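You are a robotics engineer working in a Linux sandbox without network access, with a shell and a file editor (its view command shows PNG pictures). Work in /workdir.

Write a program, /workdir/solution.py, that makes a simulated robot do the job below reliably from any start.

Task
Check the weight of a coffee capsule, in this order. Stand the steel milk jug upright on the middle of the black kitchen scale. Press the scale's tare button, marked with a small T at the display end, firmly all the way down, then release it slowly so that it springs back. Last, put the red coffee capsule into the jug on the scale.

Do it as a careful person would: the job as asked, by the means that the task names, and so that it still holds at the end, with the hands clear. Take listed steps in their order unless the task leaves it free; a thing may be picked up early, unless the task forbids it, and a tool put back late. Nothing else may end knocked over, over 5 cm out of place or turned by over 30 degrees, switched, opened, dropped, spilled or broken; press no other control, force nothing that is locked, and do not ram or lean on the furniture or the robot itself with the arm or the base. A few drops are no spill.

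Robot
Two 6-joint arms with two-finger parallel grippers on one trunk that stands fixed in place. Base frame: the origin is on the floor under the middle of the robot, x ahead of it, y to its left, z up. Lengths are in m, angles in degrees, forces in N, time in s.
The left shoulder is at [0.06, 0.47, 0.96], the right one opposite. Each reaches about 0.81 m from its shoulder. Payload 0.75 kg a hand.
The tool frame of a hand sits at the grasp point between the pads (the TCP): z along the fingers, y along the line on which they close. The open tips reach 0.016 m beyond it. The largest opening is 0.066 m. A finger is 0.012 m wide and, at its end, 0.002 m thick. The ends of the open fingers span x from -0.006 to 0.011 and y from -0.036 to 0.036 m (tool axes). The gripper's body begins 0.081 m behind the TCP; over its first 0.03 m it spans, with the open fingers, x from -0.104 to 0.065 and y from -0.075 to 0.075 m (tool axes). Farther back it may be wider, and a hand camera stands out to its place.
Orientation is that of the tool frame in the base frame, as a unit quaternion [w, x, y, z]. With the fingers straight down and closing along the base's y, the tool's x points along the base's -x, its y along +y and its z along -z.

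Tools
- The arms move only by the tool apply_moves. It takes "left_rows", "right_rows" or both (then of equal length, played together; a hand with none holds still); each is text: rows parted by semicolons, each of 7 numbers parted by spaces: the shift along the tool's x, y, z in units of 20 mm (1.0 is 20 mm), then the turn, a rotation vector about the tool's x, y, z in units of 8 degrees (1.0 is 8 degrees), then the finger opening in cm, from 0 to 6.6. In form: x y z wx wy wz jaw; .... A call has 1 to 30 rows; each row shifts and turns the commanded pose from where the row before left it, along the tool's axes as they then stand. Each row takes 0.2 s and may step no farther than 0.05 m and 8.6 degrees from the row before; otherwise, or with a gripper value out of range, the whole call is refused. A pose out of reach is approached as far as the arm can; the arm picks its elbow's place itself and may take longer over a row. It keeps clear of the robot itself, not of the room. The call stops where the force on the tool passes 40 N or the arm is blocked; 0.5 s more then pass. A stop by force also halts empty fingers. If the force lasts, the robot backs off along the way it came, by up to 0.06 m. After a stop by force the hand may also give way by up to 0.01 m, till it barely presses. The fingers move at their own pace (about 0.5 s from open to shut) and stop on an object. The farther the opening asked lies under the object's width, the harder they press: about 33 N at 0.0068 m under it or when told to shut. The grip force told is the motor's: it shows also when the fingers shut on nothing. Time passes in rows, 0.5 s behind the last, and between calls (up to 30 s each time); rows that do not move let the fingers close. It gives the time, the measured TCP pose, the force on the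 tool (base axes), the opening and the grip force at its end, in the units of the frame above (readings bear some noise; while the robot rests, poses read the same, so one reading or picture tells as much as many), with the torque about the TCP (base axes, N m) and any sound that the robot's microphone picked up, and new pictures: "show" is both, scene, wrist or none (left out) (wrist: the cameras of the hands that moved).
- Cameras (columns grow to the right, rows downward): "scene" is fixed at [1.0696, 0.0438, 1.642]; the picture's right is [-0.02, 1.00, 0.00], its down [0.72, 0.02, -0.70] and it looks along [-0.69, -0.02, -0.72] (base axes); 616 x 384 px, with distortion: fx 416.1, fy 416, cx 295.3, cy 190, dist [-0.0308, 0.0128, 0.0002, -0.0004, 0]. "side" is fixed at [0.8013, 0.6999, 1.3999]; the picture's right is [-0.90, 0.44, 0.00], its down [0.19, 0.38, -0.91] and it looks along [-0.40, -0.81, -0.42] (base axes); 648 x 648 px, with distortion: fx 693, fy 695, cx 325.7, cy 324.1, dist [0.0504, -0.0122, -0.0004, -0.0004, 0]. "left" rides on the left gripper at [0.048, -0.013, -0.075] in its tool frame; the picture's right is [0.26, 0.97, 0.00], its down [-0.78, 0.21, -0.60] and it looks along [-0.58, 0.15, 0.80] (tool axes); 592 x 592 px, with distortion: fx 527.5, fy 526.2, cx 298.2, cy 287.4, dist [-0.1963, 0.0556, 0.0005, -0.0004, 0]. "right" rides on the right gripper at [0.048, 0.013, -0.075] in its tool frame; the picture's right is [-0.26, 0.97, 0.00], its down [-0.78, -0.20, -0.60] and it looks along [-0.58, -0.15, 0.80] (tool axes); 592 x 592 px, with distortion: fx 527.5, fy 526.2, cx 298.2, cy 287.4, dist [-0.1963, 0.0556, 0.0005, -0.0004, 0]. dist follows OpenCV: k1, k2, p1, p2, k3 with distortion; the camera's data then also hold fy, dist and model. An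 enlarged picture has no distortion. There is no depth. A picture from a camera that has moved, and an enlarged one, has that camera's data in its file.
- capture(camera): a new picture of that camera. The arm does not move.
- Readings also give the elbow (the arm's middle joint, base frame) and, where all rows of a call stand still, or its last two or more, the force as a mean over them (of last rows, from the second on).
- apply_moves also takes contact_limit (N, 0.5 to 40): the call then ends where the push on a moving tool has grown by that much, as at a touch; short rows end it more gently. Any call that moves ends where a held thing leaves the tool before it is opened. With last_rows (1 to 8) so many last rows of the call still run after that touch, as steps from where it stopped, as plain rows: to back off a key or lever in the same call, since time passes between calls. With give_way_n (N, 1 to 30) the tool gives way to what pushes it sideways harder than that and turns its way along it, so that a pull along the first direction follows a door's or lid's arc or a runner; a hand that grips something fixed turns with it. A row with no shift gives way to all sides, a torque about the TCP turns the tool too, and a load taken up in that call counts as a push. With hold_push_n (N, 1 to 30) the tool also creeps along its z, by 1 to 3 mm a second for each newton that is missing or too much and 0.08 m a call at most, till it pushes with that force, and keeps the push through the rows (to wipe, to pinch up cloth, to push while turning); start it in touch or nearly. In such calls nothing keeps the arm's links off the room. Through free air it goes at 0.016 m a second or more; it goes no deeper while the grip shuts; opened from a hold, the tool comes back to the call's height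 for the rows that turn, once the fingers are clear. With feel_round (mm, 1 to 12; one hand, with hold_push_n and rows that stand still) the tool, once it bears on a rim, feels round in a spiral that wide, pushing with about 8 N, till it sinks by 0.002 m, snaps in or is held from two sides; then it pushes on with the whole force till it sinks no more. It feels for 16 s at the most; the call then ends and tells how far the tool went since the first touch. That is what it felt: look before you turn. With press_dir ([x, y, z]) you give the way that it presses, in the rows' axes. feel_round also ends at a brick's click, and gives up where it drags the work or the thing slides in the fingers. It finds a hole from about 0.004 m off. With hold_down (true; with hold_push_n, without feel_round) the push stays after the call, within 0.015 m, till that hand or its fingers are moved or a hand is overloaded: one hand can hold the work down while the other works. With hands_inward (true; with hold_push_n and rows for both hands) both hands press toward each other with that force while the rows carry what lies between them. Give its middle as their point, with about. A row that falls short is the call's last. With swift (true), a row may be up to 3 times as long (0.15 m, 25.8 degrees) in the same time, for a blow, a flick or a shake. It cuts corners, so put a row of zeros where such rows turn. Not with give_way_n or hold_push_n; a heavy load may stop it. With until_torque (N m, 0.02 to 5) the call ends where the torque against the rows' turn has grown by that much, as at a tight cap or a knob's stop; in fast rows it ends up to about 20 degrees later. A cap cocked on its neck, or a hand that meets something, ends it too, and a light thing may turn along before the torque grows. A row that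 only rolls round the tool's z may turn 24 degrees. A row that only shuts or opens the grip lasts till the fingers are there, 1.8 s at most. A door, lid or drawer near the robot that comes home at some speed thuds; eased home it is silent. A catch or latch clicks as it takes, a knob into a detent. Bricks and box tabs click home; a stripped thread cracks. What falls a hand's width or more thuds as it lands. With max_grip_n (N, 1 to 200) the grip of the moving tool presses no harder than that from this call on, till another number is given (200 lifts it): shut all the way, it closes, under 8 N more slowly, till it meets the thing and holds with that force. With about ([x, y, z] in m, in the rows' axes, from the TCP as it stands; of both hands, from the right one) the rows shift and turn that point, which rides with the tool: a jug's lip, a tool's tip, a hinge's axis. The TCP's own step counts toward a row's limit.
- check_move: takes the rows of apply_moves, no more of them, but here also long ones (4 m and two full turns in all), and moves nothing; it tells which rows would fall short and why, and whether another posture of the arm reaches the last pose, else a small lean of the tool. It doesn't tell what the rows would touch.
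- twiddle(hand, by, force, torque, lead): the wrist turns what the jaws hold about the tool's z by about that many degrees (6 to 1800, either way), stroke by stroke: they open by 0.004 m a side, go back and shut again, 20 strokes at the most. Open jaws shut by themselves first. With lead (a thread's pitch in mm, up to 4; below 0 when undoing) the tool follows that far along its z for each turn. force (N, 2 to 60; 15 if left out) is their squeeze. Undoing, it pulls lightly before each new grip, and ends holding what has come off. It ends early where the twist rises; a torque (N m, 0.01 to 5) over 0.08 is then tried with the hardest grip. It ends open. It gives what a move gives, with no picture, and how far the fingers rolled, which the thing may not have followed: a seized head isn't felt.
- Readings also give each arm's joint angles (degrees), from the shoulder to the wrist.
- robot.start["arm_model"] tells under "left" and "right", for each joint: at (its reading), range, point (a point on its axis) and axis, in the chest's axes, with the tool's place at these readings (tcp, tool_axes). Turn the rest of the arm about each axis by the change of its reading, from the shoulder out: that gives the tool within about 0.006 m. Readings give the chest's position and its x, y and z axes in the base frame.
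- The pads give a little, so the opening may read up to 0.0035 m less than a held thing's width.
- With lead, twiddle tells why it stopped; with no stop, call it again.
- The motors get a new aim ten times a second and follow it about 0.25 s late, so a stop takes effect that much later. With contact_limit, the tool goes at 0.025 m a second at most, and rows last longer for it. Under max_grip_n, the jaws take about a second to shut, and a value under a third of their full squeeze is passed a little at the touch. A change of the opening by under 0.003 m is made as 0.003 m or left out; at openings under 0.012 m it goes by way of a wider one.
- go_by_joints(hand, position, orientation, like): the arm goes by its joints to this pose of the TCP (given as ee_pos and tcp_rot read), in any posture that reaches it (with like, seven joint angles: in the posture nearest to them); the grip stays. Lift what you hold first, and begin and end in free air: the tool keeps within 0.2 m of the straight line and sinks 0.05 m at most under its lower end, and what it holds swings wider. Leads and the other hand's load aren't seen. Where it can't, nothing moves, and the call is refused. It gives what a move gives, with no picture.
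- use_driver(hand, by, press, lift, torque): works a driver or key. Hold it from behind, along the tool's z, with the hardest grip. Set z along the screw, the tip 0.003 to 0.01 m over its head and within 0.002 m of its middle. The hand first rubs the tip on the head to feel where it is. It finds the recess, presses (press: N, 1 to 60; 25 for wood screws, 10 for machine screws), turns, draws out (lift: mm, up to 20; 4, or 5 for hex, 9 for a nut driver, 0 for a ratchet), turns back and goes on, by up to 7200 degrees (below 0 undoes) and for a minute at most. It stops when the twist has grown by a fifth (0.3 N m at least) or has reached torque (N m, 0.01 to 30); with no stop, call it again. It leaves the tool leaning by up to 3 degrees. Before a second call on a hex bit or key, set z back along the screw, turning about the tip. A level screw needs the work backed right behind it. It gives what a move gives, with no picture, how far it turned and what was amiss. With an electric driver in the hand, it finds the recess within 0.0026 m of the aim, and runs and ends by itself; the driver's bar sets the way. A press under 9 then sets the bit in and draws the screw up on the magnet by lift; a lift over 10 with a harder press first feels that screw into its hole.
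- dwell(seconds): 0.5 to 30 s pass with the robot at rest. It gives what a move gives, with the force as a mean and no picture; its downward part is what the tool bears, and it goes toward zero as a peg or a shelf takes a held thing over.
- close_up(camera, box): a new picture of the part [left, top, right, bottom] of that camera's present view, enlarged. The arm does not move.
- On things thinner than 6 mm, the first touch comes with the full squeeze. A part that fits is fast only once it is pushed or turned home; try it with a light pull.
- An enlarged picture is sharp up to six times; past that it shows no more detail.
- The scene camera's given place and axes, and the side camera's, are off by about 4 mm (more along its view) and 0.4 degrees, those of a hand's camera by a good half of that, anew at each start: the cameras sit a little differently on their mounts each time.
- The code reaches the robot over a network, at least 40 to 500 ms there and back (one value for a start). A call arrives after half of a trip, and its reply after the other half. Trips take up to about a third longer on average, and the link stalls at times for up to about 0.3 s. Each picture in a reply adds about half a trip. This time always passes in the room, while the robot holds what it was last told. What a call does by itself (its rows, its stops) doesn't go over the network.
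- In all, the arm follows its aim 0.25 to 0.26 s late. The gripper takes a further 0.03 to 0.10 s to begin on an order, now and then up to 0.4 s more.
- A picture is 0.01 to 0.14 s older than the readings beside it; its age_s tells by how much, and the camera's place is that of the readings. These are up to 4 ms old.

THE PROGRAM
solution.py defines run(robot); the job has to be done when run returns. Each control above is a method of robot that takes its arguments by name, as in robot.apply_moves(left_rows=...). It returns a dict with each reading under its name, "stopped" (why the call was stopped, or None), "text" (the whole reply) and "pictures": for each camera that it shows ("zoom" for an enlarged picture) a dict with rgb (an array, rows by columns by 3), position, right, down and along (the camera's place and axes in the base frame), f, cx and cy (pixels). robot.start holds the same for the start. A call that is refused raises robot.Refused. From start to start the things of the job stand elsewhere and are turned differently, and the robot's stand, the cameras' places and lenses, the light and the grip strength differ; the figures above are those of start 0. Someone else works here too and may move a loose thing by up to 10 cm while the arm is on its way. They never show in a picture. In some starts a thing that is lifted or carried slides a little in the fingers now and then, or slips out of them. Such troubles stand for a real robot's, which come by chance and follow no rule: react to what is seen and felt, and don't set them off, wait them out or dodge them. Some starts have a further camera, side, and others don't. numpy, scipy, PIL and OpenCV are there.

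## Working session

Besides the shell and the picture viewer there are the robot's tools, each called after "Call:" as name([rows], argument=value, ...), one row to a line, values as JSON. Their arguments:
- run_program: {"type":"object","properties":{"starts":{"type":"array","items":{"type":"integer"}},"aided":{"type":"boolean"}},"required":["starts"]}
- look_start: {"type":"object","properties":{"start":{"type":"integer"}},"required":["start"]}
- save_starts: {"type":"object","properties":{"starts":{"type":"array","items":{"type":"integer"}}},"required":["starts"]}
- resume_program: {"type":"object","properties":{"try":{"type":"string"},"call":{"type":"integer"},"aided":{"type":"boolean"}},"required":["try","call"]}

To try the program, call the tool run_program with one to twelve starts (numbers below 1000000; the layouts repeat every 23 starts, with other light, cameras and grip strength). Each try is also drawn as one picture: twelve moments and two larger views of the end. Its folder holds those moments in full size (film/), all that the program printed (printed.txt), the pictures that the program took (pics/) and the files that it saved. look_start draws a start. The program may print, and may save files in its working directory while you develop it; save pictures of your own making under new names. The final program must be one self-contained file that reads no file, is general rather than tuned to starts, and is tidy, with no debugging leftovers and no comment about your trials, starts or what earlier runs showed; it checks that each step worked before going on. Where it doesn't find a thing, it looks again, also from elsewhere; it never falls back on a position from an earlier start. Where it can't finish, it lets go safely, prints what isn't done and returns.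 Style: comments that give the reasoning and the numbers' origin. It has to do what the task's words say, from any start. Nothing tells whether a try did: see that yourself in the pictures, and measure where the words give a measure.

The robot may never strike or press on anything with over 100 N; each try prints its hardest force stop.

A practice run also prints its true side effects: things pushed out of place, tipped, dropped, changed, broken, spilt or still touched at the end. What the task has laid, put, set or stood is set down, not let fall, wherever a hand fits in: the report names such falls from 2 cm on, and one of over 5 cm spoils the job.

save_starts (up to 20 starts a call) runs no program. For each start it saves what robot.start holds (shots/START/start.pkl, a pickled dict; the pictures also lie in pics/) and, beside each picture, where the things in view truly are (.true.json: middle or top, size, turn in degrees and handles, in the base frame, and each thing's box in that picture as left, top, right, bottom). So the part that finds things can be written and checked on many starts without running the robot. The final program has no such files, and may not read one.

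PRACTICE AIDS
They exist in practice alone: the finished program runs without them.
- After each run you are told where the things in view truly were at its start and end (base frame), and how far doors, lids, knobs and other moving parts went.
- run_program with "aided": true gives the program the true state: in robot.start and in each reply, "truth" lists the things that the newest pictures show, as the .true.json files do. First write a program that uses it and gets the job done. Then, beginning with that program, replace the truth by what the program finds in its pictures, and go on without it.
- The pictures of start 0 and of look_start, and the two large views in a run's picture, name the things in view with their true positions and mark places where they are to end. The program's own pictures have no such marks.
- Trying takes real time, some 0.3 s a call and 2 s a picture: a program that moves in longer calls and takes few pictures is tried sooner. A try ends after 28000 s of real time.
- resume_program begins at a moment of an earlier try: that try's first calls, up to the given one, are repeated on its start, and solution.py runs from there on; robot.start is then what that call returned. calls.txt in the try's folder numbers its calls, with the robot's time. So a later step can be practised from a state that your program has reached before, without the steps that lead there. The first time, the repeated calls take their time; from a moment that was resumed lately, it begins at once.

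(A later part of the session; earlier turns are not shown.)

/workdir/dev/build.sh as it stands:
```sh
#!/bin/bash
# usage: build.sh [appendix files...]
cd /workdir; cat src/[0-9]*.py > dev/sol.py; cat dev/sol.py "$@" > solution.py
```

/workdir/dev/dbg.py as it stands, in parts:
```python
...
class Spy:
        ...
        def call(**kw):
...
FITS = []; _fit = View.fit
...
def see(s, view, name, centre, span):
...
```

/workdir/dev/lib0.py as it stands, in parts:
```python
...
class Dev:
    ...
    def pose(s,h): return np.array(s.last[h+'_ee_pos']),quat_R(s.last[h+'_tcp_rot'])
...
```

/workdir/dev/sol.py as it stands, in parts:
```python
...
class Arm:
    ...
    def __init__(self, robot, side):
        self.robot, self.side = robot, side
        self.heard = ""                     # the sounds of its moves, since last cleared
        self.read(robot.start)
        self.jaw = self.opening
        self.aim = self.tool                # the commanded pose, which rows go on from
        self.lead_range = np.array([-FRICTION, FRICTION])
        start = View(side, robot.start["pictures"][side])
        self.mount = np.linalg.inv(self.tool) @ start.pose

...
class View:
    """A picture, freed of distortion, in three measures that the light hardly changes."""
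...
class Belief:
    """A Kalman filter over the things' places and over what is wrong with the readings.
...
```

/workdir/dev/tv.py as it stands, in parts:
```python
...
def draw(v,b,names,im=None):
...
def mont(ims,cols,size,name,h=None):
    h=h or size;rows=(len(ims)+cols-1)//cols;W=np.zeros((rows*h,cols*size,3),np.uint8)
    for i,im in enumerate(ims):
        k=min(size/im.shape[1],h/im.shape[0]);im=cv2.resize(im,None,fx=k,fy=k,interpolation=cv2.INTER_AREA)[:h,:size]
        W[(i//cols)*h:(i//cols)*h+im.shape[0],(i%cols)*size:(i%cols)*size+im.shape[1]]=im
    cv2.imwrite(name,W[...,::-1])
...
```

View /workdir/runs/013_start0/film.png

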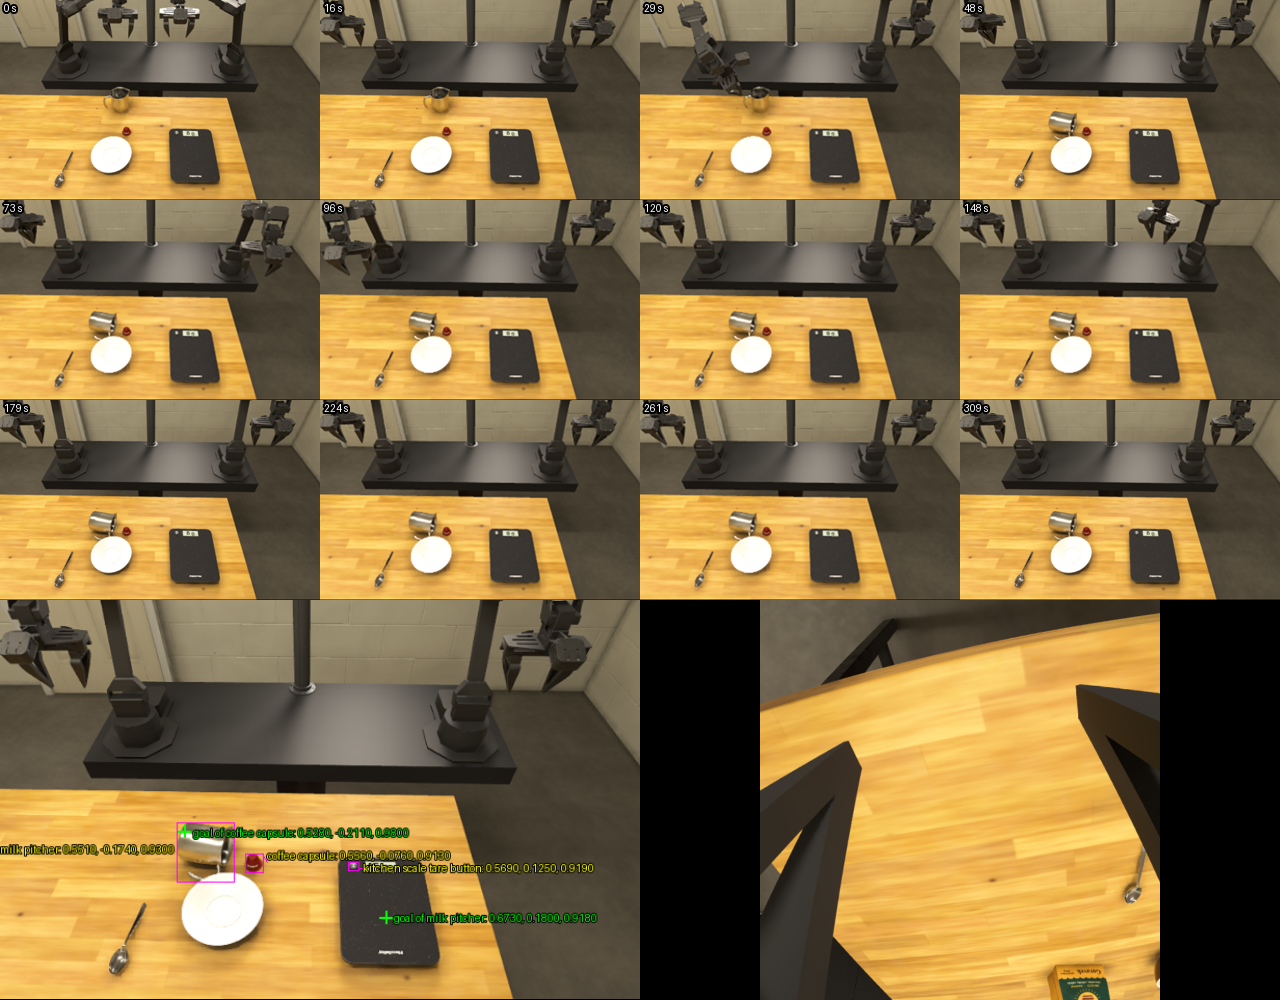

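```bash
cd /workdir; cat runs/013_start6/debug.txt | cut -c1-190; head -110 runs/013_start8/debug.txt | cut -c1-190
```

```text
 #4 SEE scene scale moved 0.99/0.9 chg [519.8 265.7   0. ] err [  0.8 -14.3   0. ] table 898.6
 #6 SEE scene jug moved 0.88/1.0 chg [341.8   2.2 -37.3] err [  1.  -14.1  -1.3] table 897.7
 #8 SEE scene capsule moved 1.00/1.0 chg [534.1 126.1  -0. ] err [  3.1 -11.9  -0. ] table 897.8
PLAN #10 jug left rim lean10 bend51 roll-31 gap 50 -> [540.  269.4 915.8] yaw -30
  #11 t16 left to [ 422.  284. 1121.] miss [-1.3 -2.2  2. ] bend 47 open 65.9 F [-16.4, 7.9, -13.2]
 #13 SEE left scale there 0.84/0.9 chg [-0.5  2.8 -0.2] err [ 2.5 -7.8 -0.1] table 898.8
  #14 t20 left to [ 296.   53. 1081.] miss [ 1.6 -0.6 -0. ] bend 46 open 65.9 F [-2.1, 2.4, 2.3]
 #15 SEE left jug there 0.93/1.0 chg [0.4 6.4 0.6] err [ 0.4 -4.3 -0.7] table 896.9
PLAN #15 jug left rim lean10 bend54 roll-30 gap 50 -> [539.8 277.4 914.9] yaw -30
  #16 t23 left to [ 347.   45. 1025.] miss [0.9 1.  0.7] bend 48 open 65.9 F [1.9, -1.6, 5.1]
 #17 SEE left jug there 0.95/0.6 chg [-0.8  1.6  0.1] err [-0.4 -2.7 -0.6] table 897.0
  #19 t26 left to [355.  43. 976.] miss [-0.5 -0.4  0.8] bend 55 open 35.8 F [2.4, -4.2, 6.7]
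GRASP #20 jug opening 3.8
  #21 t29 left to [ 353.   46. 1025.] miss [ 0.2  0.9 -0.7] bend 55 open 3.8 F [1.8, -0.9, -9.4]
  #22 t34 left to [ 550.  308. 1026.] miss [-0.1  0.8 -1. ] bend 54 open 3.8 F [-21.2, 5.8, -11.2]
  #23 t35 left to [ 552.  308. 1009.] miss [-0.2 -0.3  1. ] bend 53 open 3.8 F [-14.2, 5.7, -4.9]
  #24 t37 left to [554. 307. 989.] miss [0.9 2.  3.5] bend 54 open 3.8 F [6.5, -1.1, 14.3]
 #25 SEE scene scale None 1.00/0.2 0.19/0.7 0.09/0.5 0.27/0.5 1.00/0.2 chg [0. 0. 0.] err [ 1.9 -1.1 -0.4] table 897.0
  #27 t42 left to [ 546.  312. 1042.] miss [0.4 1.7 3.4] bend 47 open 35.8 F [-2.3, 0.8, -8.7]
  #28 t43 left to [ 543.  315. 1063.] miss [-0.5 -0.1  2.9] bend 47 open 35.8 F [8.5, -2.4, 0.6]
  #29 t45 left to [ 482.  283. 1105.] miss [ 1.1 -0.1  1. ] bend 39 open 35.8 F [-1.8, 0.4, -10.1]
 #31 SEE left jug there 0.89/1.0 chg [3.4 1.3 3.9] err [-0.   0.  -0.5] table 897.5
  #32 t48 left to [ 418.  290. 1125.] miss [ 1.1  0.  -0.5] bend 49 open 65.9 F [17.2, -7.1, 11.0]
 #33 SEE left scale there 0.84/0.9 chg [ 0.4 -0.1 -0. ] err [ 1.5 -1.3 -0.5] table 897.2
JUG_SEEN_CENTRED #33 True [5.3 0.5]
PLAN_PRESS #33 lean10 bend84 roll-16
  #34 t50 left to [437. 220. 974.] miss [-0.4  1.3  0.3] bend 84 open 65.9 F [15.3, -8.8, 1.9]
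 #35 SEE left scale there 0.89/0.4 chg [-0.7  0.3  0. ] err [ 0.7 -1.  -0.5] table 898.0
  #37 t53 left to [436. 221. 932.] miss [-0.7 -0.3 -0.7] bend 85 open 0.0 F [-13.1, 7.7, -2.6]
  SOUND 38 click
  #38 t57 left to [434. 222. 909.] miss [ 0.9  0.9 12.3] bend 84 open 0.0 F [-10.8, 7.4, 14.9]
  #40 t65 left to [436. 221. 932.] miss [-1.9  0.5 -2.3] bend 85 open 0.0 F [11.3, -7.1, -2.2]
  #41 t67 left to [ 425.  228. 1062.] miss [-1.1 -0.7 -1.1] bend 85 open 0.0 F [8.4, -6.8, 2.5]
  #42 t69 left to [ 380.  287. 1026.] miss [-0.1  1.  -1.5] bend 80 open 0.0 F [-14.1, 7.2, -8.0]
 #44 SEE left scale there 0.79/0.7 chg [-0.2  0.1  0. ] err [ 0.5 -0.9 -0.4] table 898.1
READ_DISPLAY #44 zero
  #45 t72 left to [ 372.  293. 1062.] miss [-0.2  0.   3.1] bend 80 open 65.6 F [7.3, -3.7, 1.8]
  #46 t74 left to [ 300.  466. 1152.] miss [ 1.   0.3 -0.4] bend 78 open 65.6 F [1.2, -1.5, -6.0]
PLAN #48 capsule left  lean12 bend42 roll40 gap 16 -> jug
  #49 t77 left to [ 487.  285. 1105.] miss [-2.5 -0.3 -0.3] bend 39 open 65.6 F [-19.3, 9.0, -13.2]
 #50 SEE left jug there 0.90/1.0 chg [-0.1  0.2  0.1] err [-0.5  0.6 -0.3] table 898.0
  #51 t80 left to [493. 149. 983.] miss [ 1.  -0.2  3.7] bend 39 open 65.6 F [-8.4, 6.9, 0.4]
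 #52 SEE left capsule there 0.91/1.0 chg [-1.   0.8 -0. ] err [-1. -1. -0.] table 898.5
PLAN #52 capsule left  lean20 bend50 roll-54 gap 18 -> jug
  #53 t83 left to [515. 133. 958.] miss [-2.5 -0.5 -2.6] bend 47 open 65.6 F [20.7, -18.2, 4.4]
 #54 SEE left capsule there 0.84/1.0 chg [-0.1  0.  -0. ] err [-1.  -0.9 -0. ] table 898.3
  #56 t86 left to [531. 136. 911.] miss [-2.4  1.3 -5. ] bend 50 open 45.4 F [6.2, -6.0, 5.7]
  #57 t87 left to [531. 136. 911.] miss [ 1.2 -1.5  2.5] bend 49 open 45.4 F [6.7, -5.6, -4.5]
  #58 t88 left to [531. 136. 911.] miss [-1.5  2.2 -1.8] bend 50 open 45.4 F [8.9, -8.2, 3.2]
  #59 t89 left to [531. 136. 911.] miss [-0.2  1.   1.4] bend 50 open 45.4 F [-18.8, 15.3, -3.4]
GRASP #60 capsule opening 25.9
  #61 t93 left to [533. 135. 961.] miss [ 0.6 -1.2 -1.7] bend 50 open 25.9 F [16.3, -13.4, 0.9]
PLAN_DROP #61 lean10 bend53 roll1
  #62 t95 left to [ 527.  139. 1060.] miss [-1.7  1.2 -4.2] bend 50 open 25.9 F [0.0, 1.1, -7.7]
  #63 t97 left to [ 537.  279. 1054.] miss [0.8 1.2 3.2] bend 53 open 25.9 F [21.4, -8.5, 7.3]
 #64 SEE scene jug None 0.43/0.6 0.20/1.0 0.17/1.0 0.08/1.0 chg [0. 0. 0.] err [-1.   0.5 -0.3] table 898.3
  #65 t100 left to [ 540.  278. 1029.] miss [-0.3 -0.1 -2. ] bend 53 open 25.9 F [0.4, 0.9, 5.1]
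  #66 t101 left to [544. 277. 994.] miss [ 0.5 -0.2 -0.3] bend 53 open 25.9 F [-18.7, 7.4, -5.4]
  #68 t104 left to [ 536.  280. 1066.] miss [0.2 1.7 6. ] bend 53 open 33.9 F [13.8, -5.9, 1.8]
  #69 t104 left to [ 536.  282. 1072.] miss [-0.1  0.1  0.3] bend 53 open 33.9 F [16.0, -7.5, 5.6]
  #70 t106 left to [ 486.  286. 1105.] miss [ 4.1  0.3 -0.9] bend 38 open 33.9 F [-21.1, 9.5, -14.7]
 #72 SEE left jug there 0.90/1.0 chg [-0.   0.1  0. ] err [-1.   0.6 -0.2] table 898.6
RED_IN_JUG #72 left 0.000
  #73 t110 left to [ 301.  467. 1152.] miss [-0.6  0.5  3.3] bend 77 open 65.9 F [11.0, -0.4, 9.6]
RED_IN_JUG #74 scene 0.056
  #75 t113 left to [ 487.  286. 1105.] miss [-2.5 -0.1 -0. ] bend 39 open 65.9 F [-19.4, 8.9, -12.8]
 #76 SEE left jug there 0.89/1.0 chg [0. 0. 0.] err [-1.   0.6 -0.2] table 898.6
  #77 t114 left to [ 418.  290. 1125.] miss [-0.6  1.7  0. ] bend 49 open 65.9 F [17.1, -6.9, 11.7]
 #78 SEE left scale there 0.80/0.9 chg [ 0.1 -0.1  0. ] err [-0.2 -0.5 -0.4] table 898.7
JUG_SEEN_CENTRED #78 True [ 5.5 -0.1]
  #79 t116 left to [ 417.  292. 1125.] miss [-1.5  0.2 -0.4] bend 50 open 65.9 F [15.4, -6.0, 9.1]
  #80 t118 left to [ 301.  466. 1151.] miss [ 1.  -0.8  1.9] bend 77 open 65.9 F [10.5, -0.6, 9.1]
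END clock 118.0 calls 81
 #4 SEE scene scale moved 0.90/1.0 chg [669.4 175.    0.3] err [ 2.4 -5.   0.3] table 898.9
 #6 SEE scene jug moved 0.90/1.0 chg [ 424.9 -111.1   70. ] err [ 4.2 -6.8  1. ] table 898.0
 #8 SEE scene capsule moved 1.00/1.0 chg [660.4  31.3  -0. ] err [ 4.4 -3.7  0. ] table 898.2
PLAN #10 jug left  lean52 bend22 roll75 gap 42 -> [688.4 177.3 916.2] yaw 120
  #11 t20 left to [ 514.  225. 1076.] miss [1.  0.9 4.2] bend 50 open 65.9 F [-16.0, 9.0, -8.5]
 #13 SEE left scale there 0.47/0.9 0.95/0.9 0.98/0.9 chg [1.6 3.2 0.1] err [5.  0.4 0.4] table 899.8
  #14 t25 left to [ 366.  -35. 1050.] miss [-2.5  0.7  2. ] bend 43 open 65.9 F [-10.8, 17.9, -7.4]
 #15 SEE left jug there 0.84/1.0 chg [ 3.2  5.3 -0.2] err [9.3 2.3 0.8] table 899.0
PLAN #15 jug left  lean52 bend22 roll72 gap 42 -> [693.1 183.4 917. ] yaw 120
  #16 t30 left to [ 457.  -13. 1010.] miss [0.5 0.3 2.7] bend 25 open 65.9 F [-15.7, 11.0, -2.8]
 #17 SEE left jug there 0.62/1.0 chg [0.2 0.9 0.1] err [9.5 3.1 0.9] table 899.3
  #19 t34 left to [443. -49. 981.] miss [0.6 0.1 1.2] bend 22 open 35.9 F [-20.8, 17.7, -2.1]
GRASP #20 jug opening 5.5
  #21 t37 left to [ 441.  -47. 1029.] miss [ -0.8   1.6 -11.4] bend 25 open 5.1 F [26.6, -21.0, 2.2]
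  #22 t43 left to [ 661.  228. 1027.] miss [ 0.9  1.9 -4.5] bend 47 open 5.1 F [-22.0, 4.8, -4.4]
  #23 t44 left to [ 663.  228. 1011.] miss [0.8 0.3 0.4] bend 47 open 5.1 F [0.4, 0.7, 4.1]
  #24 t46 left to [664. 227. 991.] miss [ 0.3 -0.2  4.4] bend 47 open 5.1 F [-22.4, 1.7, -1.5]
 #25 SEE scene scale there 0.77/0.3 chg [ 0.1 -0.1 -0. ] err [8.7 3.9 0.3] table 899.2
  #27 t50 left to [ 643.  261. 1024.] miss [-0.2  0.2 -2.1] bend 53 open 36.3 F [24.3, -4.8, -0.6]
  #28 t51 left to [ 636.  262. 1074.] miss [-0.1  0.6 -4.1] bend 53 open 36.3 F [5.0, -1.4, -5.4]
  #29 t55 left to [ 596.  212. 1062.] miss [-0.8 -0.9  0.1] bend 46 open 36.3 F [-8.5, 4.9, -1.2]
 #31 SEE left jug there 0.71/1.0 0.60/1.0 0.76/1.0 0.12/1.0 chg [-0.3  0.4 -0.8] err [ 8.   5.  -0.4] table 899.4
  #32 t59 left to [ 509.  228. 1078.] miss [ 1.3 -0.3  3. ] bend 48 open 65.9 F [20.8, -9.8, 8.3]
 #33 SEE left scale there 0.90/0.9 chg [ 0.4  0.3 -0. ] err [9.  4.1 0.3] table 899.6
JUG_SEEN_CENTRED #33 True [-1.6 -0.8]
PLAN_PRESS #33 lean30 bend49 roll-4
  #34 t62 left to [588. 129. 972.] miss [-2.7  0.2  0.7] bend 50 open 65.9 F [-2.0, 2.2, 3.5]
 #35 SEE left scale there 0.97/0.3 chg [-0.2  0.1  0. ] err [8.8 4.2 0.4] table 899.7
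  #37 t66 left to [588. 130. 930.] miss [ 0.3  1.5 -0.9] bend 50 open 0.0 F [-18.6, 10.6, -2.6]
  SOUND 38 click
  #38 t69 left to [586. 131. 908.] miss [ 1.9 -0.9 12.7] bend 49 open 0.0 F [0.0, 0.6, 11.2]
  #40 t80 left to [588. 130. 930.] miss [-0.8  0.4 -2.2] bend 50 open 0.0 F [2.7, -2.2, -8.2]
  #41 t82 left to [ 581.  134. 1059.] miss [1.  1.4 0.3] bend 50 open 0.0 F [2.9, -2.5, -6.5]
  #42 t84 left to [ 515.  205. 1016.] miss [0.8 1.8 1.9] bend 42 open 0.0 F [-22.0, 11.1, -9.5]
 #44 SEE left scale there 0.75/0.7 chg [0. 0. 0.] err [8.9 4.3 0.4] table 899.7
READ_DISPLAY #44 zero
  #45 t87 left to [ 509.  211. 1063.] miss [-0.4  0.7  3.6] bend 41 open 65.9 F [11.5, -5.8, 1.6]
  #46 t90 left to [ 292.  461. 1152.] miss [ 1.7 -0.5  3.6] bend 76 open 65.9 F [10.8, -0.8, 7.6]
PLAN #48 capsule left  lean52 bend28 roll7 gap 0 -> jug
  #49 t95 left to [ 596.  213. 1061.] miss [-0.7  0.7 -2. ] bend 47 open 65.9 F [-18.6, 8.4, -7.0]
 #50 SEE left jug there 0.72/1.0 0.73/1.0 0.70/1.0 0.40/1.0 0.76/1.0 chg [-0.  -0.  -0.1] err [ 7.5  4.6 -0.5] table 899.7
  #51 t99 left to [601.  75. 950.] miss [-1.8 -3.9  1. ] bend 34 open 65.9 F [-20.7, 15.0, -3.8]
 #52 SEE left capsule there 0.69/1.0 chg [-0.3  0.2 -0. ] err [9.2 4.  0. ] table 899.8
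PLAN #52 capsule left  lean52 bend28 roll7 gap 0 -> jug
  #53 t101 left to [637.  67. 941.] miss [-3.2 -0.6 -6.2] bend 47 open 65.9 F [24.4, -15.7, -1.2]
 #54 SEE left capsule there 0.67/1.0 chg [-0.2  0.2 -0. ] err [9.  4.2 0. ] table 900.0
  #56 t105 left to [667.  42. 910.] miss [-0.2  0.3 -0.4] bend 28 open 46.0 F [-21.8, 14.0, 0.9]
GRASP #57 capsule opening 26.1
  #58 t110 left to [668.  41. 960.] miss [-2.3  1.  -3.6] bend 30 open 26.1 F [31.7, -18.4, -0.8]
PLAN_DROP #58 lean55 bend48 roll-4
  #59 t112 left to [ 659.   46. 1072.] miss [ 0.7  0.3 -1.7] bend 30 open 26.1 F [3.5, -1.6, -8.4]
  #60 t114 left to [ 689.  190. 1065.] miss [ 0.2 -0.2  0. ] bend 48 open 26.1 F [24.4, -10.3, 2.9]
 #61 SEE scene jug there 0.68/0.7 0.16/1.0 0.23/1.0 0.16/1.0 chg [-0.3 -0.1  0. ] err [ 7.3  4.8 -0.4] table 900.2
  #62 t117 left to [ 692.  188. 1040.] miss [-1.3  0.4 -7.3] bend 48 open 26.1 F [-12.7, 6.3, -2.1]
  #63 t118 left to [ 695.  187. 1006.] miss [ 1.4 -0.7  5.4] bend 47 open 26.1 F [-16.9, 6.3, -1.2]
  #64 t119 left to [ 695.  187. 1006.] miss [-0.4 -0.  -2.8] bend 48 open 26.1 F [-1.1, 1.3, 2.3]
  #65 t120 left to [ 695.  187. 1006.] miss [-0.1  1.4  0.4] bend 48 open 26.1 F [5.9, -1.7, -5.9]
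  #67 t123 left to [ 690.  191. 1057.] miss [ 1.3 -0.1  3.4] bend 47 open 33.9 F [12.3, -4.5, -2.8]
  #68 t124 left to [ 692.  190. 1060.] miss [-0.1 -0.   1.6] bend 48 open 33.9 F [20.6, -8.0, 1.2]
  #69 t126 left to [ 595.  212. 1061.] miss [2.6 1.4 5.1] bend 46 open 33.9 F [7.0, -2.2, -4.8]
 #71 SEE left jug there 0.70/1.0 0.72/1.0 0.65/1.0 0.40/1.0 0.72/1.0 chg [ 0.2  0.  -0. ] err [ 7.8  4.9 -0.5] table 900.1
RED_IN_JUG #71 left 0.000
  #72 t132 left to [ 292.  461. 1151.] miss [0.8 3.6 3.2] bend 77 open 65.9 F [11.0, -0.7, 8.5]
RED_IN_JUG #73 scene 0.000
RED_IN_JUG #74 side 0.000
 #76 SEE scene capsule None 0.19/1.0 0.17/1.0 0.19/1.0 chg [0. 0. 0.] err [  -9.9 -153.9    0. ] table 900.1
 #77 SEE scene capsule None 0.12/1.0 0.15/1.0 0.00/0.0 chg [0. 0. 0.] err [  -9.9 -153.9    0. ] table 900.1
 #78 SEE scene capsule None 0.08/1.0 0.13/1.0 0.15/1.0 chg [0. 0. 0.] err [  -9.9 -153.9    0. ] table 900.1
 #79 SEE scene capsule None 0.17/1.0 0.15/1.0 0.12/1.0 chg [0. 0. 0.] err [  -9.9 -153.9    0. ] table 900.1
 #80 SEE scene capsule None 0.10/1.0 0.15/1.0 0.00/0.0 chg [0. 0. 0.] err [  -9.9 -153.9    0. ] table 900.1
 #81 SEE scene capsule None 0.06/1.0 0.12/1.0 0.00/0.0 chg [0. 0. 0.] err [  -9.9 -153.9    0. ] table 900.1
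  #83 t140 left to [ 267.  388. 1151.] miss [0.3 6.2 2.6] bend 78 open 65.9 F [9.9, -2.8, 8.3]
 #84 SEE left capsule None  chg [0. 0. 0.] err [  -9.9 -153.9    0. ] table 900.1
  #85 t142 left to [ 468.  383. 1140.] miss [ 0.2 -2.5 -2.1] bend 40 open 65.9 F [-17.6, 3.5, -11.6]
 #86 SEE left capsule None 0.00/0.0 0.15/1.0 0.17/1.0 chg [0. 0. 0.] err [  -9.9 -153.9    0. ] table 900.1
  #87 t146 left to [ 417.  208. 1126.] miss [-2.7 -0.3  0.8] bend 44 open 65.9 F [17.8, -11.6, 13.4]
 #88 SEE left capsule None  chg [0. 0. 0.] err [  -9.9 -153.9    0. ] table 900.1
  #89 t148 left to [ 263.  215. 1152.] miss [-0.9  0.5  0.9] bend 59 open 65.9 F [10.0, -12.3, 8.7]
 #90 SEE left capsule None  chg [0. 0. 0.] err [  -9.9 -153.9    0. ] table 900.1
  #91 t150 left to [ 314.  107. 1126.] miss [-4.3  4.   0.5] bend 45 open 65.9 F [-10.3, 14.1, -11.5]
 #92 SEE left capsule None  chg [0. 0. 0.] err [  -9.9 -153.9    0. ] table 900.1
  #93 t154 left to [ 292.  461. 1151.] miss [2.7 0.2 0.6] bend 77 open 65.9 F [11.9, -0.9, 7.8]
  #94 t156 right to [ 277. -393. 1149.] miss [-3.8 -1.4  2.3] bend 79 open 65.9 F [10.1, 3.6, 9.3]
 #96 SEE right capsule None  chg [0. 0. 0.] err [  -9.9 -153.9    0. ] table 900.1
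  #97 t160 right to [ 477. -386. 1138.] miss [ 1.  -3.1  0.9] bend 41 open 65.9 F [-17.3, -3.3, -13.2]
 #98 SEE right capsule None 0.00/0.0 0.00/0.0 0.00/0.0 chg [0. 0. 0.] err [  -9.9 -153.9    0. ] table 900.1
  #99 t163 right to [ 427. -208. 1125.] miss [ 0.9  0.4 -0.5] bend 43 open 65.9 F [3.1, 3.0, 7.5]
 #100 SEE right capsule None  chg [0. 0. 0.] err [  -9.9 -153.9    0. ] table 900.1
  #101 t165 right to [ 274. -212. 1149.] miss [-0.6  1.5 -2.4] bend 60 open 65.9 F [9.3, 10.8, 9.3]
 #102 SEE right capsule None  chg [0. 0. 0.] err [  -9.9 -153.9    0. ] table 900.1
  #103 t168 right to [ 323. -104. 1125.] miss [0.5 1.4 1.8] bend 43 open 65.9 F [-9.7, -15.1, -11.2]
 #104 SEE right capsule None  chg [0. 0. 0.] err [  -9.9 -153.9    0. ] table 900.1
TROUBLE the capsule is nowhere to be seen
  #105 t169 right to [ 324. -102. 1127.] miss [0.5 1.  0.4] bend 43 open 65.9 F [-9.6, -13.5, -9.6]
  #106 t172 right to [ 300. -470. 1150.] miss [-1.4  1.9 -0.9] bend 78 open 65.9 F [10.7, 0.6, 7.7]
  #107 t176 left to [ 596.  212. 1061.] miss [-1.1 -0.3 -2.1] bend 46 open 65.9 F [-18.2, 8.2, -6.6]
 #108 SEE left jug there 0.72/1.0 0.60/1.0 0.78/1.0 0.73/1.0 chg [ 0.1  0.  -0. ] err [ 7.9  4.9 -0.5] table 900.1
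RED_IN_JUG #108 left 0.000
  #109 t181 left to [ 292.  461. 1151.] miss [1.7 2.4 1.5] bend 77 open 65.9 F [10.7, -0.8, 8.3]
RED_IN_JUG #110 scene 0.000
RED_IN_JUG #111 side 0.000
 #113 SEE scene capsule None 0.12/1.0 0.15/1.0 0.13/1.0 chg [0. 0. 0.] err [  -9.9 -153.9    0. ] table 900.1
 #114 SEE scene capsule None 0.12/1.0 0.25/1.0 0.27/1.0 chg [0. 0. 0.] err [  -9.9 -153.9    0. ] table 900.1
 #115 SEE scene capsule None 0.12/1.0 0.10/1.0 0.00/0.0 chg [0. 0. 0.] err [  -9.9 -153.9    0. ] table 900.1
 #116 SEE scene capsule None 0.19/1.0 0.15/1.0 0.12/1.0 chg [0. 0. 0.] err [  -9.9 -153.9    0. ] table 900.1
 #117 SEE scene capsule None 0.08/1.0 0.13/1.0 0.00/0.0 chg [0. 0. 0.] err [  -9.9 -153.9    0. ] table 900.1
 #118 SEE scene capsule None 0.10/1.0 0.15/1.0 0.13/1.0 chg [0. 0. 0.] err [  -9.9 -153.9    0. ] table 900.1
  #120 t188 left to [ 267.  388. 1151.] miss [ 0.8  3.6 -0.1] bend 79 open 65.9 F [11.4, -2.7, 8.1]
 #121 SEE left capsule None  chg [0. 0. 0.] err [  -9.9 -153.9    0. ] table 900.1
  #122 t191 left to [ 469.  383. 1140.] miss [ 0.9 -3.9 -1.8] bend 40 open 65.9 F [-16.7, 3.3, -12.6]
```

```bash
cd /workdir; cat > dev/rs.py <<'E'
# replay SEE calls: python3 dev/rs.py out cols size run:call[,call] ...
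from tv import *
def load(run): return pickle.load(open(f'/workdir/runs/{run}/log.pkl','rb'))
def rebuild(d,e,key='pre'):
    pics=d['log'][e['call']][2]['pictures']; p=pics.get('zoom') or pics[e['camera']]
    v=View(e['camera'],p)
    if e['mount'] is not None: v.mount=e['mount']; v.tool=v.pose@np.linalg.inv(v.mount)
    v.visible=np.float32(np.unpackbits(e['visible'])[:v.visible.size].reshape(v.visible.shape))
    b=Belief(); b.__dict__.update(copy.deepcopy(e[key])); return v,b
if __name__=='__main__':
    ims=[]
    for a in sys.argv[4:]:
        run,calls=a.split(':'); d=load(run)
        for c in map(int,calls.split(',')):
            for e in d['sees']:
                if e['call']==c:
                    v,b=rebuild(d,e); FITS.clear(); r=b.see(v,e['name'],e['centre'],e['span']); print(run,c,e['name'],e['ok'],'now',r,FITS)
                    im=draw(v,b,[e['name']]); cv2.putText(im,f'{run} {c} {r}',(10,25),0,.8,(0,255,255),2); ims.append(im)
    mont(ims,int(sys.argv[2]),int(sys.argv[3]),sys.argv[1])
E
dev/build.sh dev/dbg.py; python3 dev/rs.py dev/m0.png 3 600 013_start6:25,64 013_start8:25,61,31,54
```

```text
013_start6 25 scale None now None [(1.0, 0.16), (0.19, 0.73), (0.09, 0.52), (0.27, 0.54), (1.0, 0.16)]
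013_start6 64 jug None now None [(0.43, 0.58), (0.2, 1.0), (0.17, 1.0), (0.08, 1.0)]
013_start8 25 scale there now there [(0.77, 0.29)]
013_start8 61 jug there now there [(0.68, 0.65), (0.16, 0.99), (0.23, 1.0), (0.16, 1.0)]
013_start8 31 jug there now there [(0.71, 1.0), (0.6, 1.0), (0.76, 1.0), (0.12, 1.0)]
013_start8 54 capsule there now there [(0.67, 1.0)]
```

View /workdir/dev/m0.png

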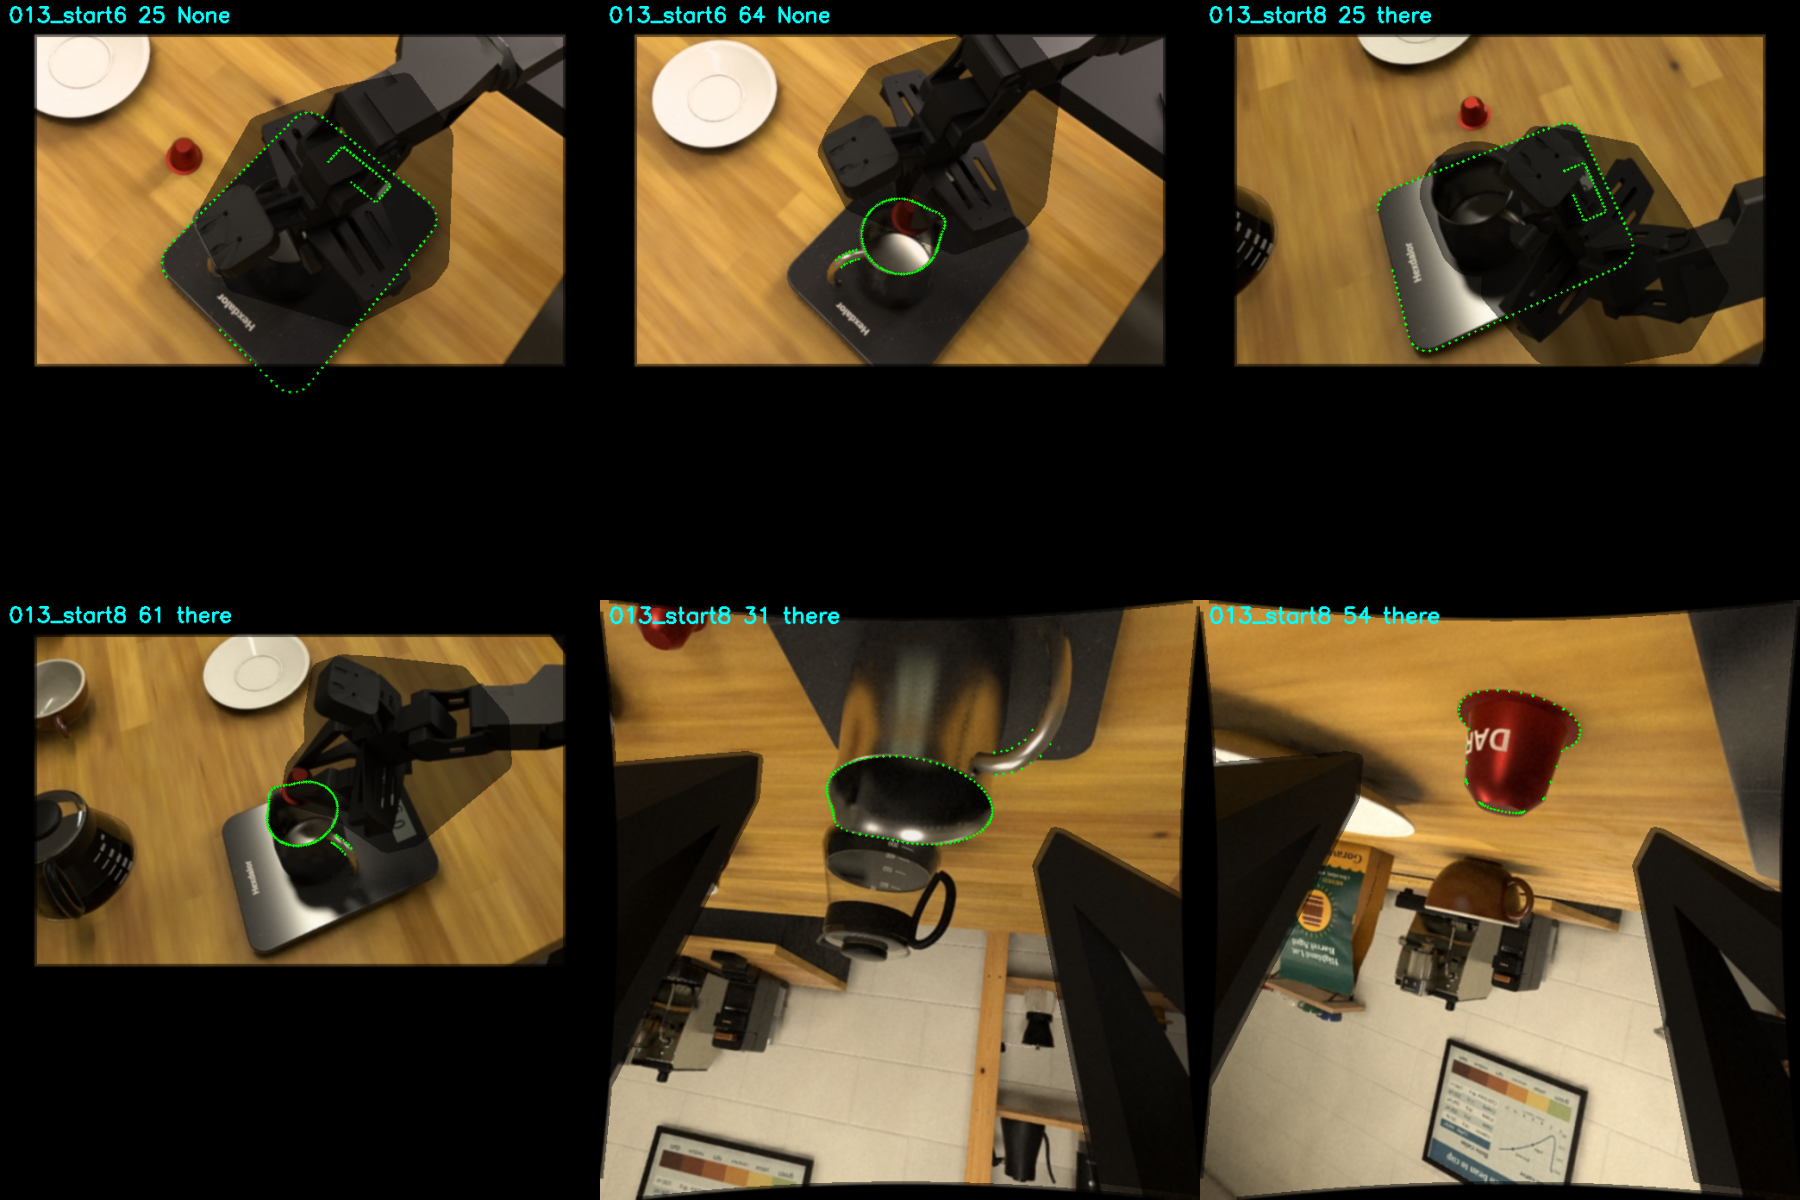

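```bash
cd /workdir; ls; wc -l src/*.py; cat src/10_geometry.py src/20_arm.py
```

```text
debug.txt
dev
pics
runs
shots
solution.py
src
start0
  136 src/10_geometry.py
   99 src/20_arm.py
  287 src/30_vision.py
  172 src/40_belief.py
  181 src/50_station.py
  166 src/55_looker.py
  166 src/60_planner.py
  222 src/70_job.py
 1429 total
import copy

import cv2
import numpy as np
from scipy.spatial.transform import Rotation

DEG = np.pi / 180
X, Y, Z = 0, 1, 2


class Trouble(Exception):
    """A step that cannot be done; its text tells why."""


# ---------------------------------------------------------------- poses
# Poses are 4x4 matrices, in metres and radians. Most helpers also take stacks of them.

def shift(x=0.0, y=0.0, z=0.0):
    pose = np.tile(np.eye(4), np.broadcast(x, y, z).shape + (1, 1))
    pose[..., X, 3], pose[..., Y, 3], pose[..., Z, 3] = x, y, z
    return pose


def turn(axis, angle):
    pose = np.tile(np.eye(4), np.shape(angle) + (1, 1))
    i, j = (axis + 1) % 3, (axis + 2) % 3
    pose[..., i, i] = pose[..., j, j] = np.cos(angle)
    pose[..., j, i], pose[..., i, j] = np.sin(angle), -np.sin(angle)
    return pose


def pose_of(position, rotation):
    pose = shift(*position)
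    pose[:3, :3] = rotation.as_matrix()
    return pose


def from_step(step):
    """The pose for a shift and a rotation vector."""
    return pose_of(step[:3], Rotation.from_rotvec(step[3:]))


def step_between(a, b):
    """The shift and rotation vector, in a's axes, that lead from pose a to pose b."""
    pose = np.linalg.inv(a) @ b
    return np.r_[pose[:3, 3], Rotation.from_matrix(pose[:3, :3]).as_rotvec()]


def place(pose, points):
    """Points given in the frame of a pose, in the frame that the pose is given in."""
    return points @ np.swapaxes(pose[..., :3, :3], -1, -2) + pose[..., None, :3, 3]


def norm(vectors):
    return np.linalg.norm(vectors, axis=-1)


def wrap(angle):
    return (angle + np.pi) % (2 * np.pi) - np.pi


def bearing(vector):
    return np.arctan2(vector[..., Y], vector[..., X])


def combinations(*degrees):
    """Every combination of these lists of angles, as one flat array in radians for each."""
    return [angles.ravel() * DEG for angles in np.meshgrid(*degrees)]


# ---------------------------------------------------------------- the arms' build
# Lengths and ranges follow robot.start["arm_model"]. Joints here are: waist, rise of the
# upper arm, bend of the elbow, forearm roll, wrist pitch and wrist roll.

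SHOULDER = {"left": np.array([0.06, 0.47, 0.96]), "right": np.array([0.06, -0.47, 0.96])}
WAIST, RISE, BEND = 0, 1, 2
UPPER_ARM, FOREARM, HAND_LENGTH = 0.3058, 0.300, 0.200
# The ranges are cut by about 4 degrees to leave room for corrections. Elbow and wrist pitch
# stay farther from straight, where the arm would lose a direction of motion.
LOWEST = np.array([-150, 12, 15, -150, 10, -171]) * DEG
HIGHEST = np.array([150, 150, 150, 150, 122, 171]) * DEG
FLANGE_TO_TOOL = shift(HAND_LENGTH) @ turn(Y, 90 * DEG)


def forward(side, joints):
    """The tool's pose at these joint angles."""
    waist, rise, bend, roll, pitch, spin = np.moveaxis(joints, -1, 0)
    return (shift(*SHOULDER[side]) @ turn(Z, waist) @ turn(Y, -rise) @ shift(UPPER_ARM)
            @ turn(Y, bend) @ shift(FOREARM) @ turn(X, roll) @ turn(Y, pitch) @ turn(X, spin)
            @ FLANGE_TO_TOOL)


def inverse(side, tool):
    """The elbow-up joint angles for a tool pose. Out of reach, the bend comes out below 0."""
    flange = tool @ np.linalg.inv(FLANGE_TO_TOOL)
    wrist = flange[..., :3, 3] - SHOULDER[side]
    cosine = (norm(wrist) ** 2 - UPPER_ARM ** 2 - FOREARM ** 2) / (2 * UPPER_ARM * FOREARM)
    bend = np.arccos(np.clip(cosine, -1, 1)) - np.maximum(cosine - 1, 0)
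    rise = np.arcsin(wrist[..., Z] / norm(wrist)) + np.arctan2(
        FOREARM * np.sin(bend), UPPER_ARM + FOREARM * np.cos(bend))
    waist = bearing(wrist)
    rest = turn(Y, rise - bend) @ turn(Z, -waist) @ flange
    return np.stack([waist, rise, bend, np.arctan2(rest[..., Y, X], -rest[..., Z, X]),
                     np.arccos(np.clip(rest[..., X, X], -1, 1)),
                     np.arctan2(rest[..., X, Y], rest[..., X, Z])], axis=-1)


def leeway(joints):
    """How far the tightest joint is from the end of its range; below 0 if beyond it."""
    return np.minimum(joints - LOWEST, HIGHEST - joints).min(axis=-1)


# A fingertip as its own camera shows it, in tool axes: it ends at z = 15.2 mm and spans
# x = -1.2 to 8.1 mm. Toward the palm the finger widens by these slopes, to -x and +x,
# and its inner and outer faces draw away from the other finger.
TIP_Z, TIP_BACK, TIP_FRONT, TIP_THICKNESS = 0.0152, -0.0012, 0.0081, 0.0025
SLOPE_BACK, SLOPE_FRONT, SLOPE_INNER, SLOPE_OUTER = 0.357, 0.21, 0.096, 0.418
TIPS = shift((TIP_BACK + TIP_FRONT) / 2, 0, TIP_Z)
WIDE_OPEN = 0.066


def finger_corners(opening, side, back):
    """The four corners of a finger's cross-section, `back` metres behind its tip."""
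    back = np.asarray(back, float)
    xs = TIP_BACK - SLOPE_BACK * back, TIP_FRONT + SLOPE_FRONT * back
    ys = 0.0003 + SLOPE_INNER * back, TIP_THICKNESS + SLOPE_OUTER * back
    return np.array([np.stack([x, side * (opening / 2 + y), TIP_Z - back], axis=-1)
                     for x in xs for y in ys])


def hand_at(point, heading, lean, roll=0.0):
    """The tool pose with the middle of the fingertips at a point. The fingers point down,
    and forward along `heading` by `lean`; without roll the hand's camera is underneath."""
    point = np.asarray(point, float)
    return (shift(point[..., X], point[..., Y], point[..., Z]) @ turn(Z, heading)
            @ turn(Y, np.pi - np.asarray(lean)) @ turn(Z, roll) @ np.linalg.inv(TIPS))


# ---------------------------------------------------------------- moving an arm

# A moving joint trails its aim by its friction, and shoulder and elbow also sag. These are
# the measured means; each arm learns what differs from them as it moves.
FRICTION = np.array([0.22, 1.1, 0.62, 0.35, 0.35, 0.35]) * DEG


def sag(joints):
    upper, fore = np.cos(joints[RISE]), np.cos(joints[RISE] - joints[BEND])
    return np.array([0, 0.25 - 1.11 * upper - 1.17 * fore, 0.5, 0, 0, 0]) * DEG


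class Arm:
    """Drives one arm through joint angles, so that its readings come to rest at them."""

    def __init__(self, robot, side):
        self.robot, self.side = robot, side
        self.heard = ""                     # the sounds of its moves, since last cleared
        self.read(robot.start)
        self.jaw = self.opening
        self.aim = self.tool                # the commanded pose, which rows go on from
        self.lead_range = np.array([-FRICTION, FRICTION])
        start = View(side, robot.start["pictures"][side])
        self.mount = np.linalg.inv(self.tool) @ start.pose

    def read(self, reply):
        w, x, y, z = reply[f"{self.side}_tcp_rot"]
        self.tool = pose_of(reply[f"{self.side}_ee_pos"], Rotation.from_quat([x, y, z, w]))
        self.joints = inverse(self.side, self.tool)
        self.posture = [float(angle) for angle in reply[f"{self.side}_joint angles"]]
        self.opening = reply[f"{self.side}_opening"]
        self.heard += str(reply.get("heard") or "")

    def go_by_joints(self, tool):
        """Moves in free air and leaves the commanded pose known for certain."""
        x, y, z, w = Rotation.from_matrix(tool[:3, :3]).as_quat().tolist()
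        try:
            reply = self.robot.go_by_joints(hand=self.side, position=tool[:3, 3].tolist(),
                                            orientation=[w, x, y, z], like=self.posture)
        except self.robot.Refused:
            return
        self.read(reply)
        self.aim = self.tool if reply["stopped"] else tool

    def play(self, aims, pace, **options):
        """Commands these joint angles in turn, at `pace` metres a row at most.
        Gives the reason if the arm was stopped."""
        rows, poses = [], [self.aim]
        last = inverse(self.side, self.aim)
        for aim in aims:
            # Steps stay a little under the 8.6 degrees that a row may turn.
            ends = forward(self.side, np.linspace(last, aim, 9))
            steps = np.array([step_between(a, b) for a, b in zip(ends, ends[1:])])
            count = max(norm(steps[:, :3]).sum() / pace, norm(steps[:, 3:]).sum() / (7 * DEG))
            poses.extend(forward(self.side, np.linspace(last, aim, int(count) + 2)[1:]))
            last = aim
        for a, b in zip(poses, poses[1:]):
            row = step_between(a, b) / np.repeat([0.02, 8 * DEG], 3)
            rows.append(" ".join(f"{value:.5f}" for value in [*row, self.jaw * 100]))
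        for first in range(0, len(rows), 30):
            batch = rows[first:first + 30]
            reply = self.robot.apply_moves(**{f"{self.side}_rows": ";".join(batch)}, **options)
            self.read(reply)
            self.aim = poses[first + len(batch)]
            if reply["stopped"]:
                # A stop leaves the commanded pose unsure by a centimetre. A small move by the
                # joints, 2 degrees up, sets it anew and clears whatever was touched.
                self.aim = self.tool
                self.go_by_joints(forward(self.side, self.joints + 2 * DEG * np.eye(6)[RISE]))
                return reply["stopped"]
        return None

    def follow(self, path, pace=0.03, learn=True):
        """Moves through a list of joint angles. Gives the reason if the arm was stopped."""
        at, aims = self.joints, []
        lead = inverse(self.side, self.aim) - at + sag(at)
        for joints in path:
            # A joint that turns back must have its aim swung through the friction first.
            # The factor 20 has that done within the first 0.1 degrees.
            swung = np.clip(lead + 20 * (joints - at), *self.lead_range)
            if np.any(abs(swung - lead) > FRICTION) and abs(joints - at).max() > 3 * DEG:
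                aims.append(at - sag(at) + swung)
            at, lead = joints, swung
            aims.append(at - sag(at) + lead)
        stopped = self.play(aims, pace)
        if learn and not stopped:
            # Half of the miss is taken as lasting, since it also holds noise; part of that
            # is taken to hold for the other direction as well, as a load's sag does.
            miss = np.clip(at - self.joints, -DEG, DEG)
            sliding = np.isclose(lead, self.lead_range)
            self.lead_range += miss * (0.5 * sliding + 0.2 * sliding[::-1])
            self.lead_range[1] = np.maximum(self.lead_range[1], self.lead_range[0] + FRICTION / 2)
        return stopped

    def set_jaw(self, opening, force=200):
        self.jaw = opening
        self.play([inverse(self.side, self.aim)], 0.03, max_grip_n=force)
```

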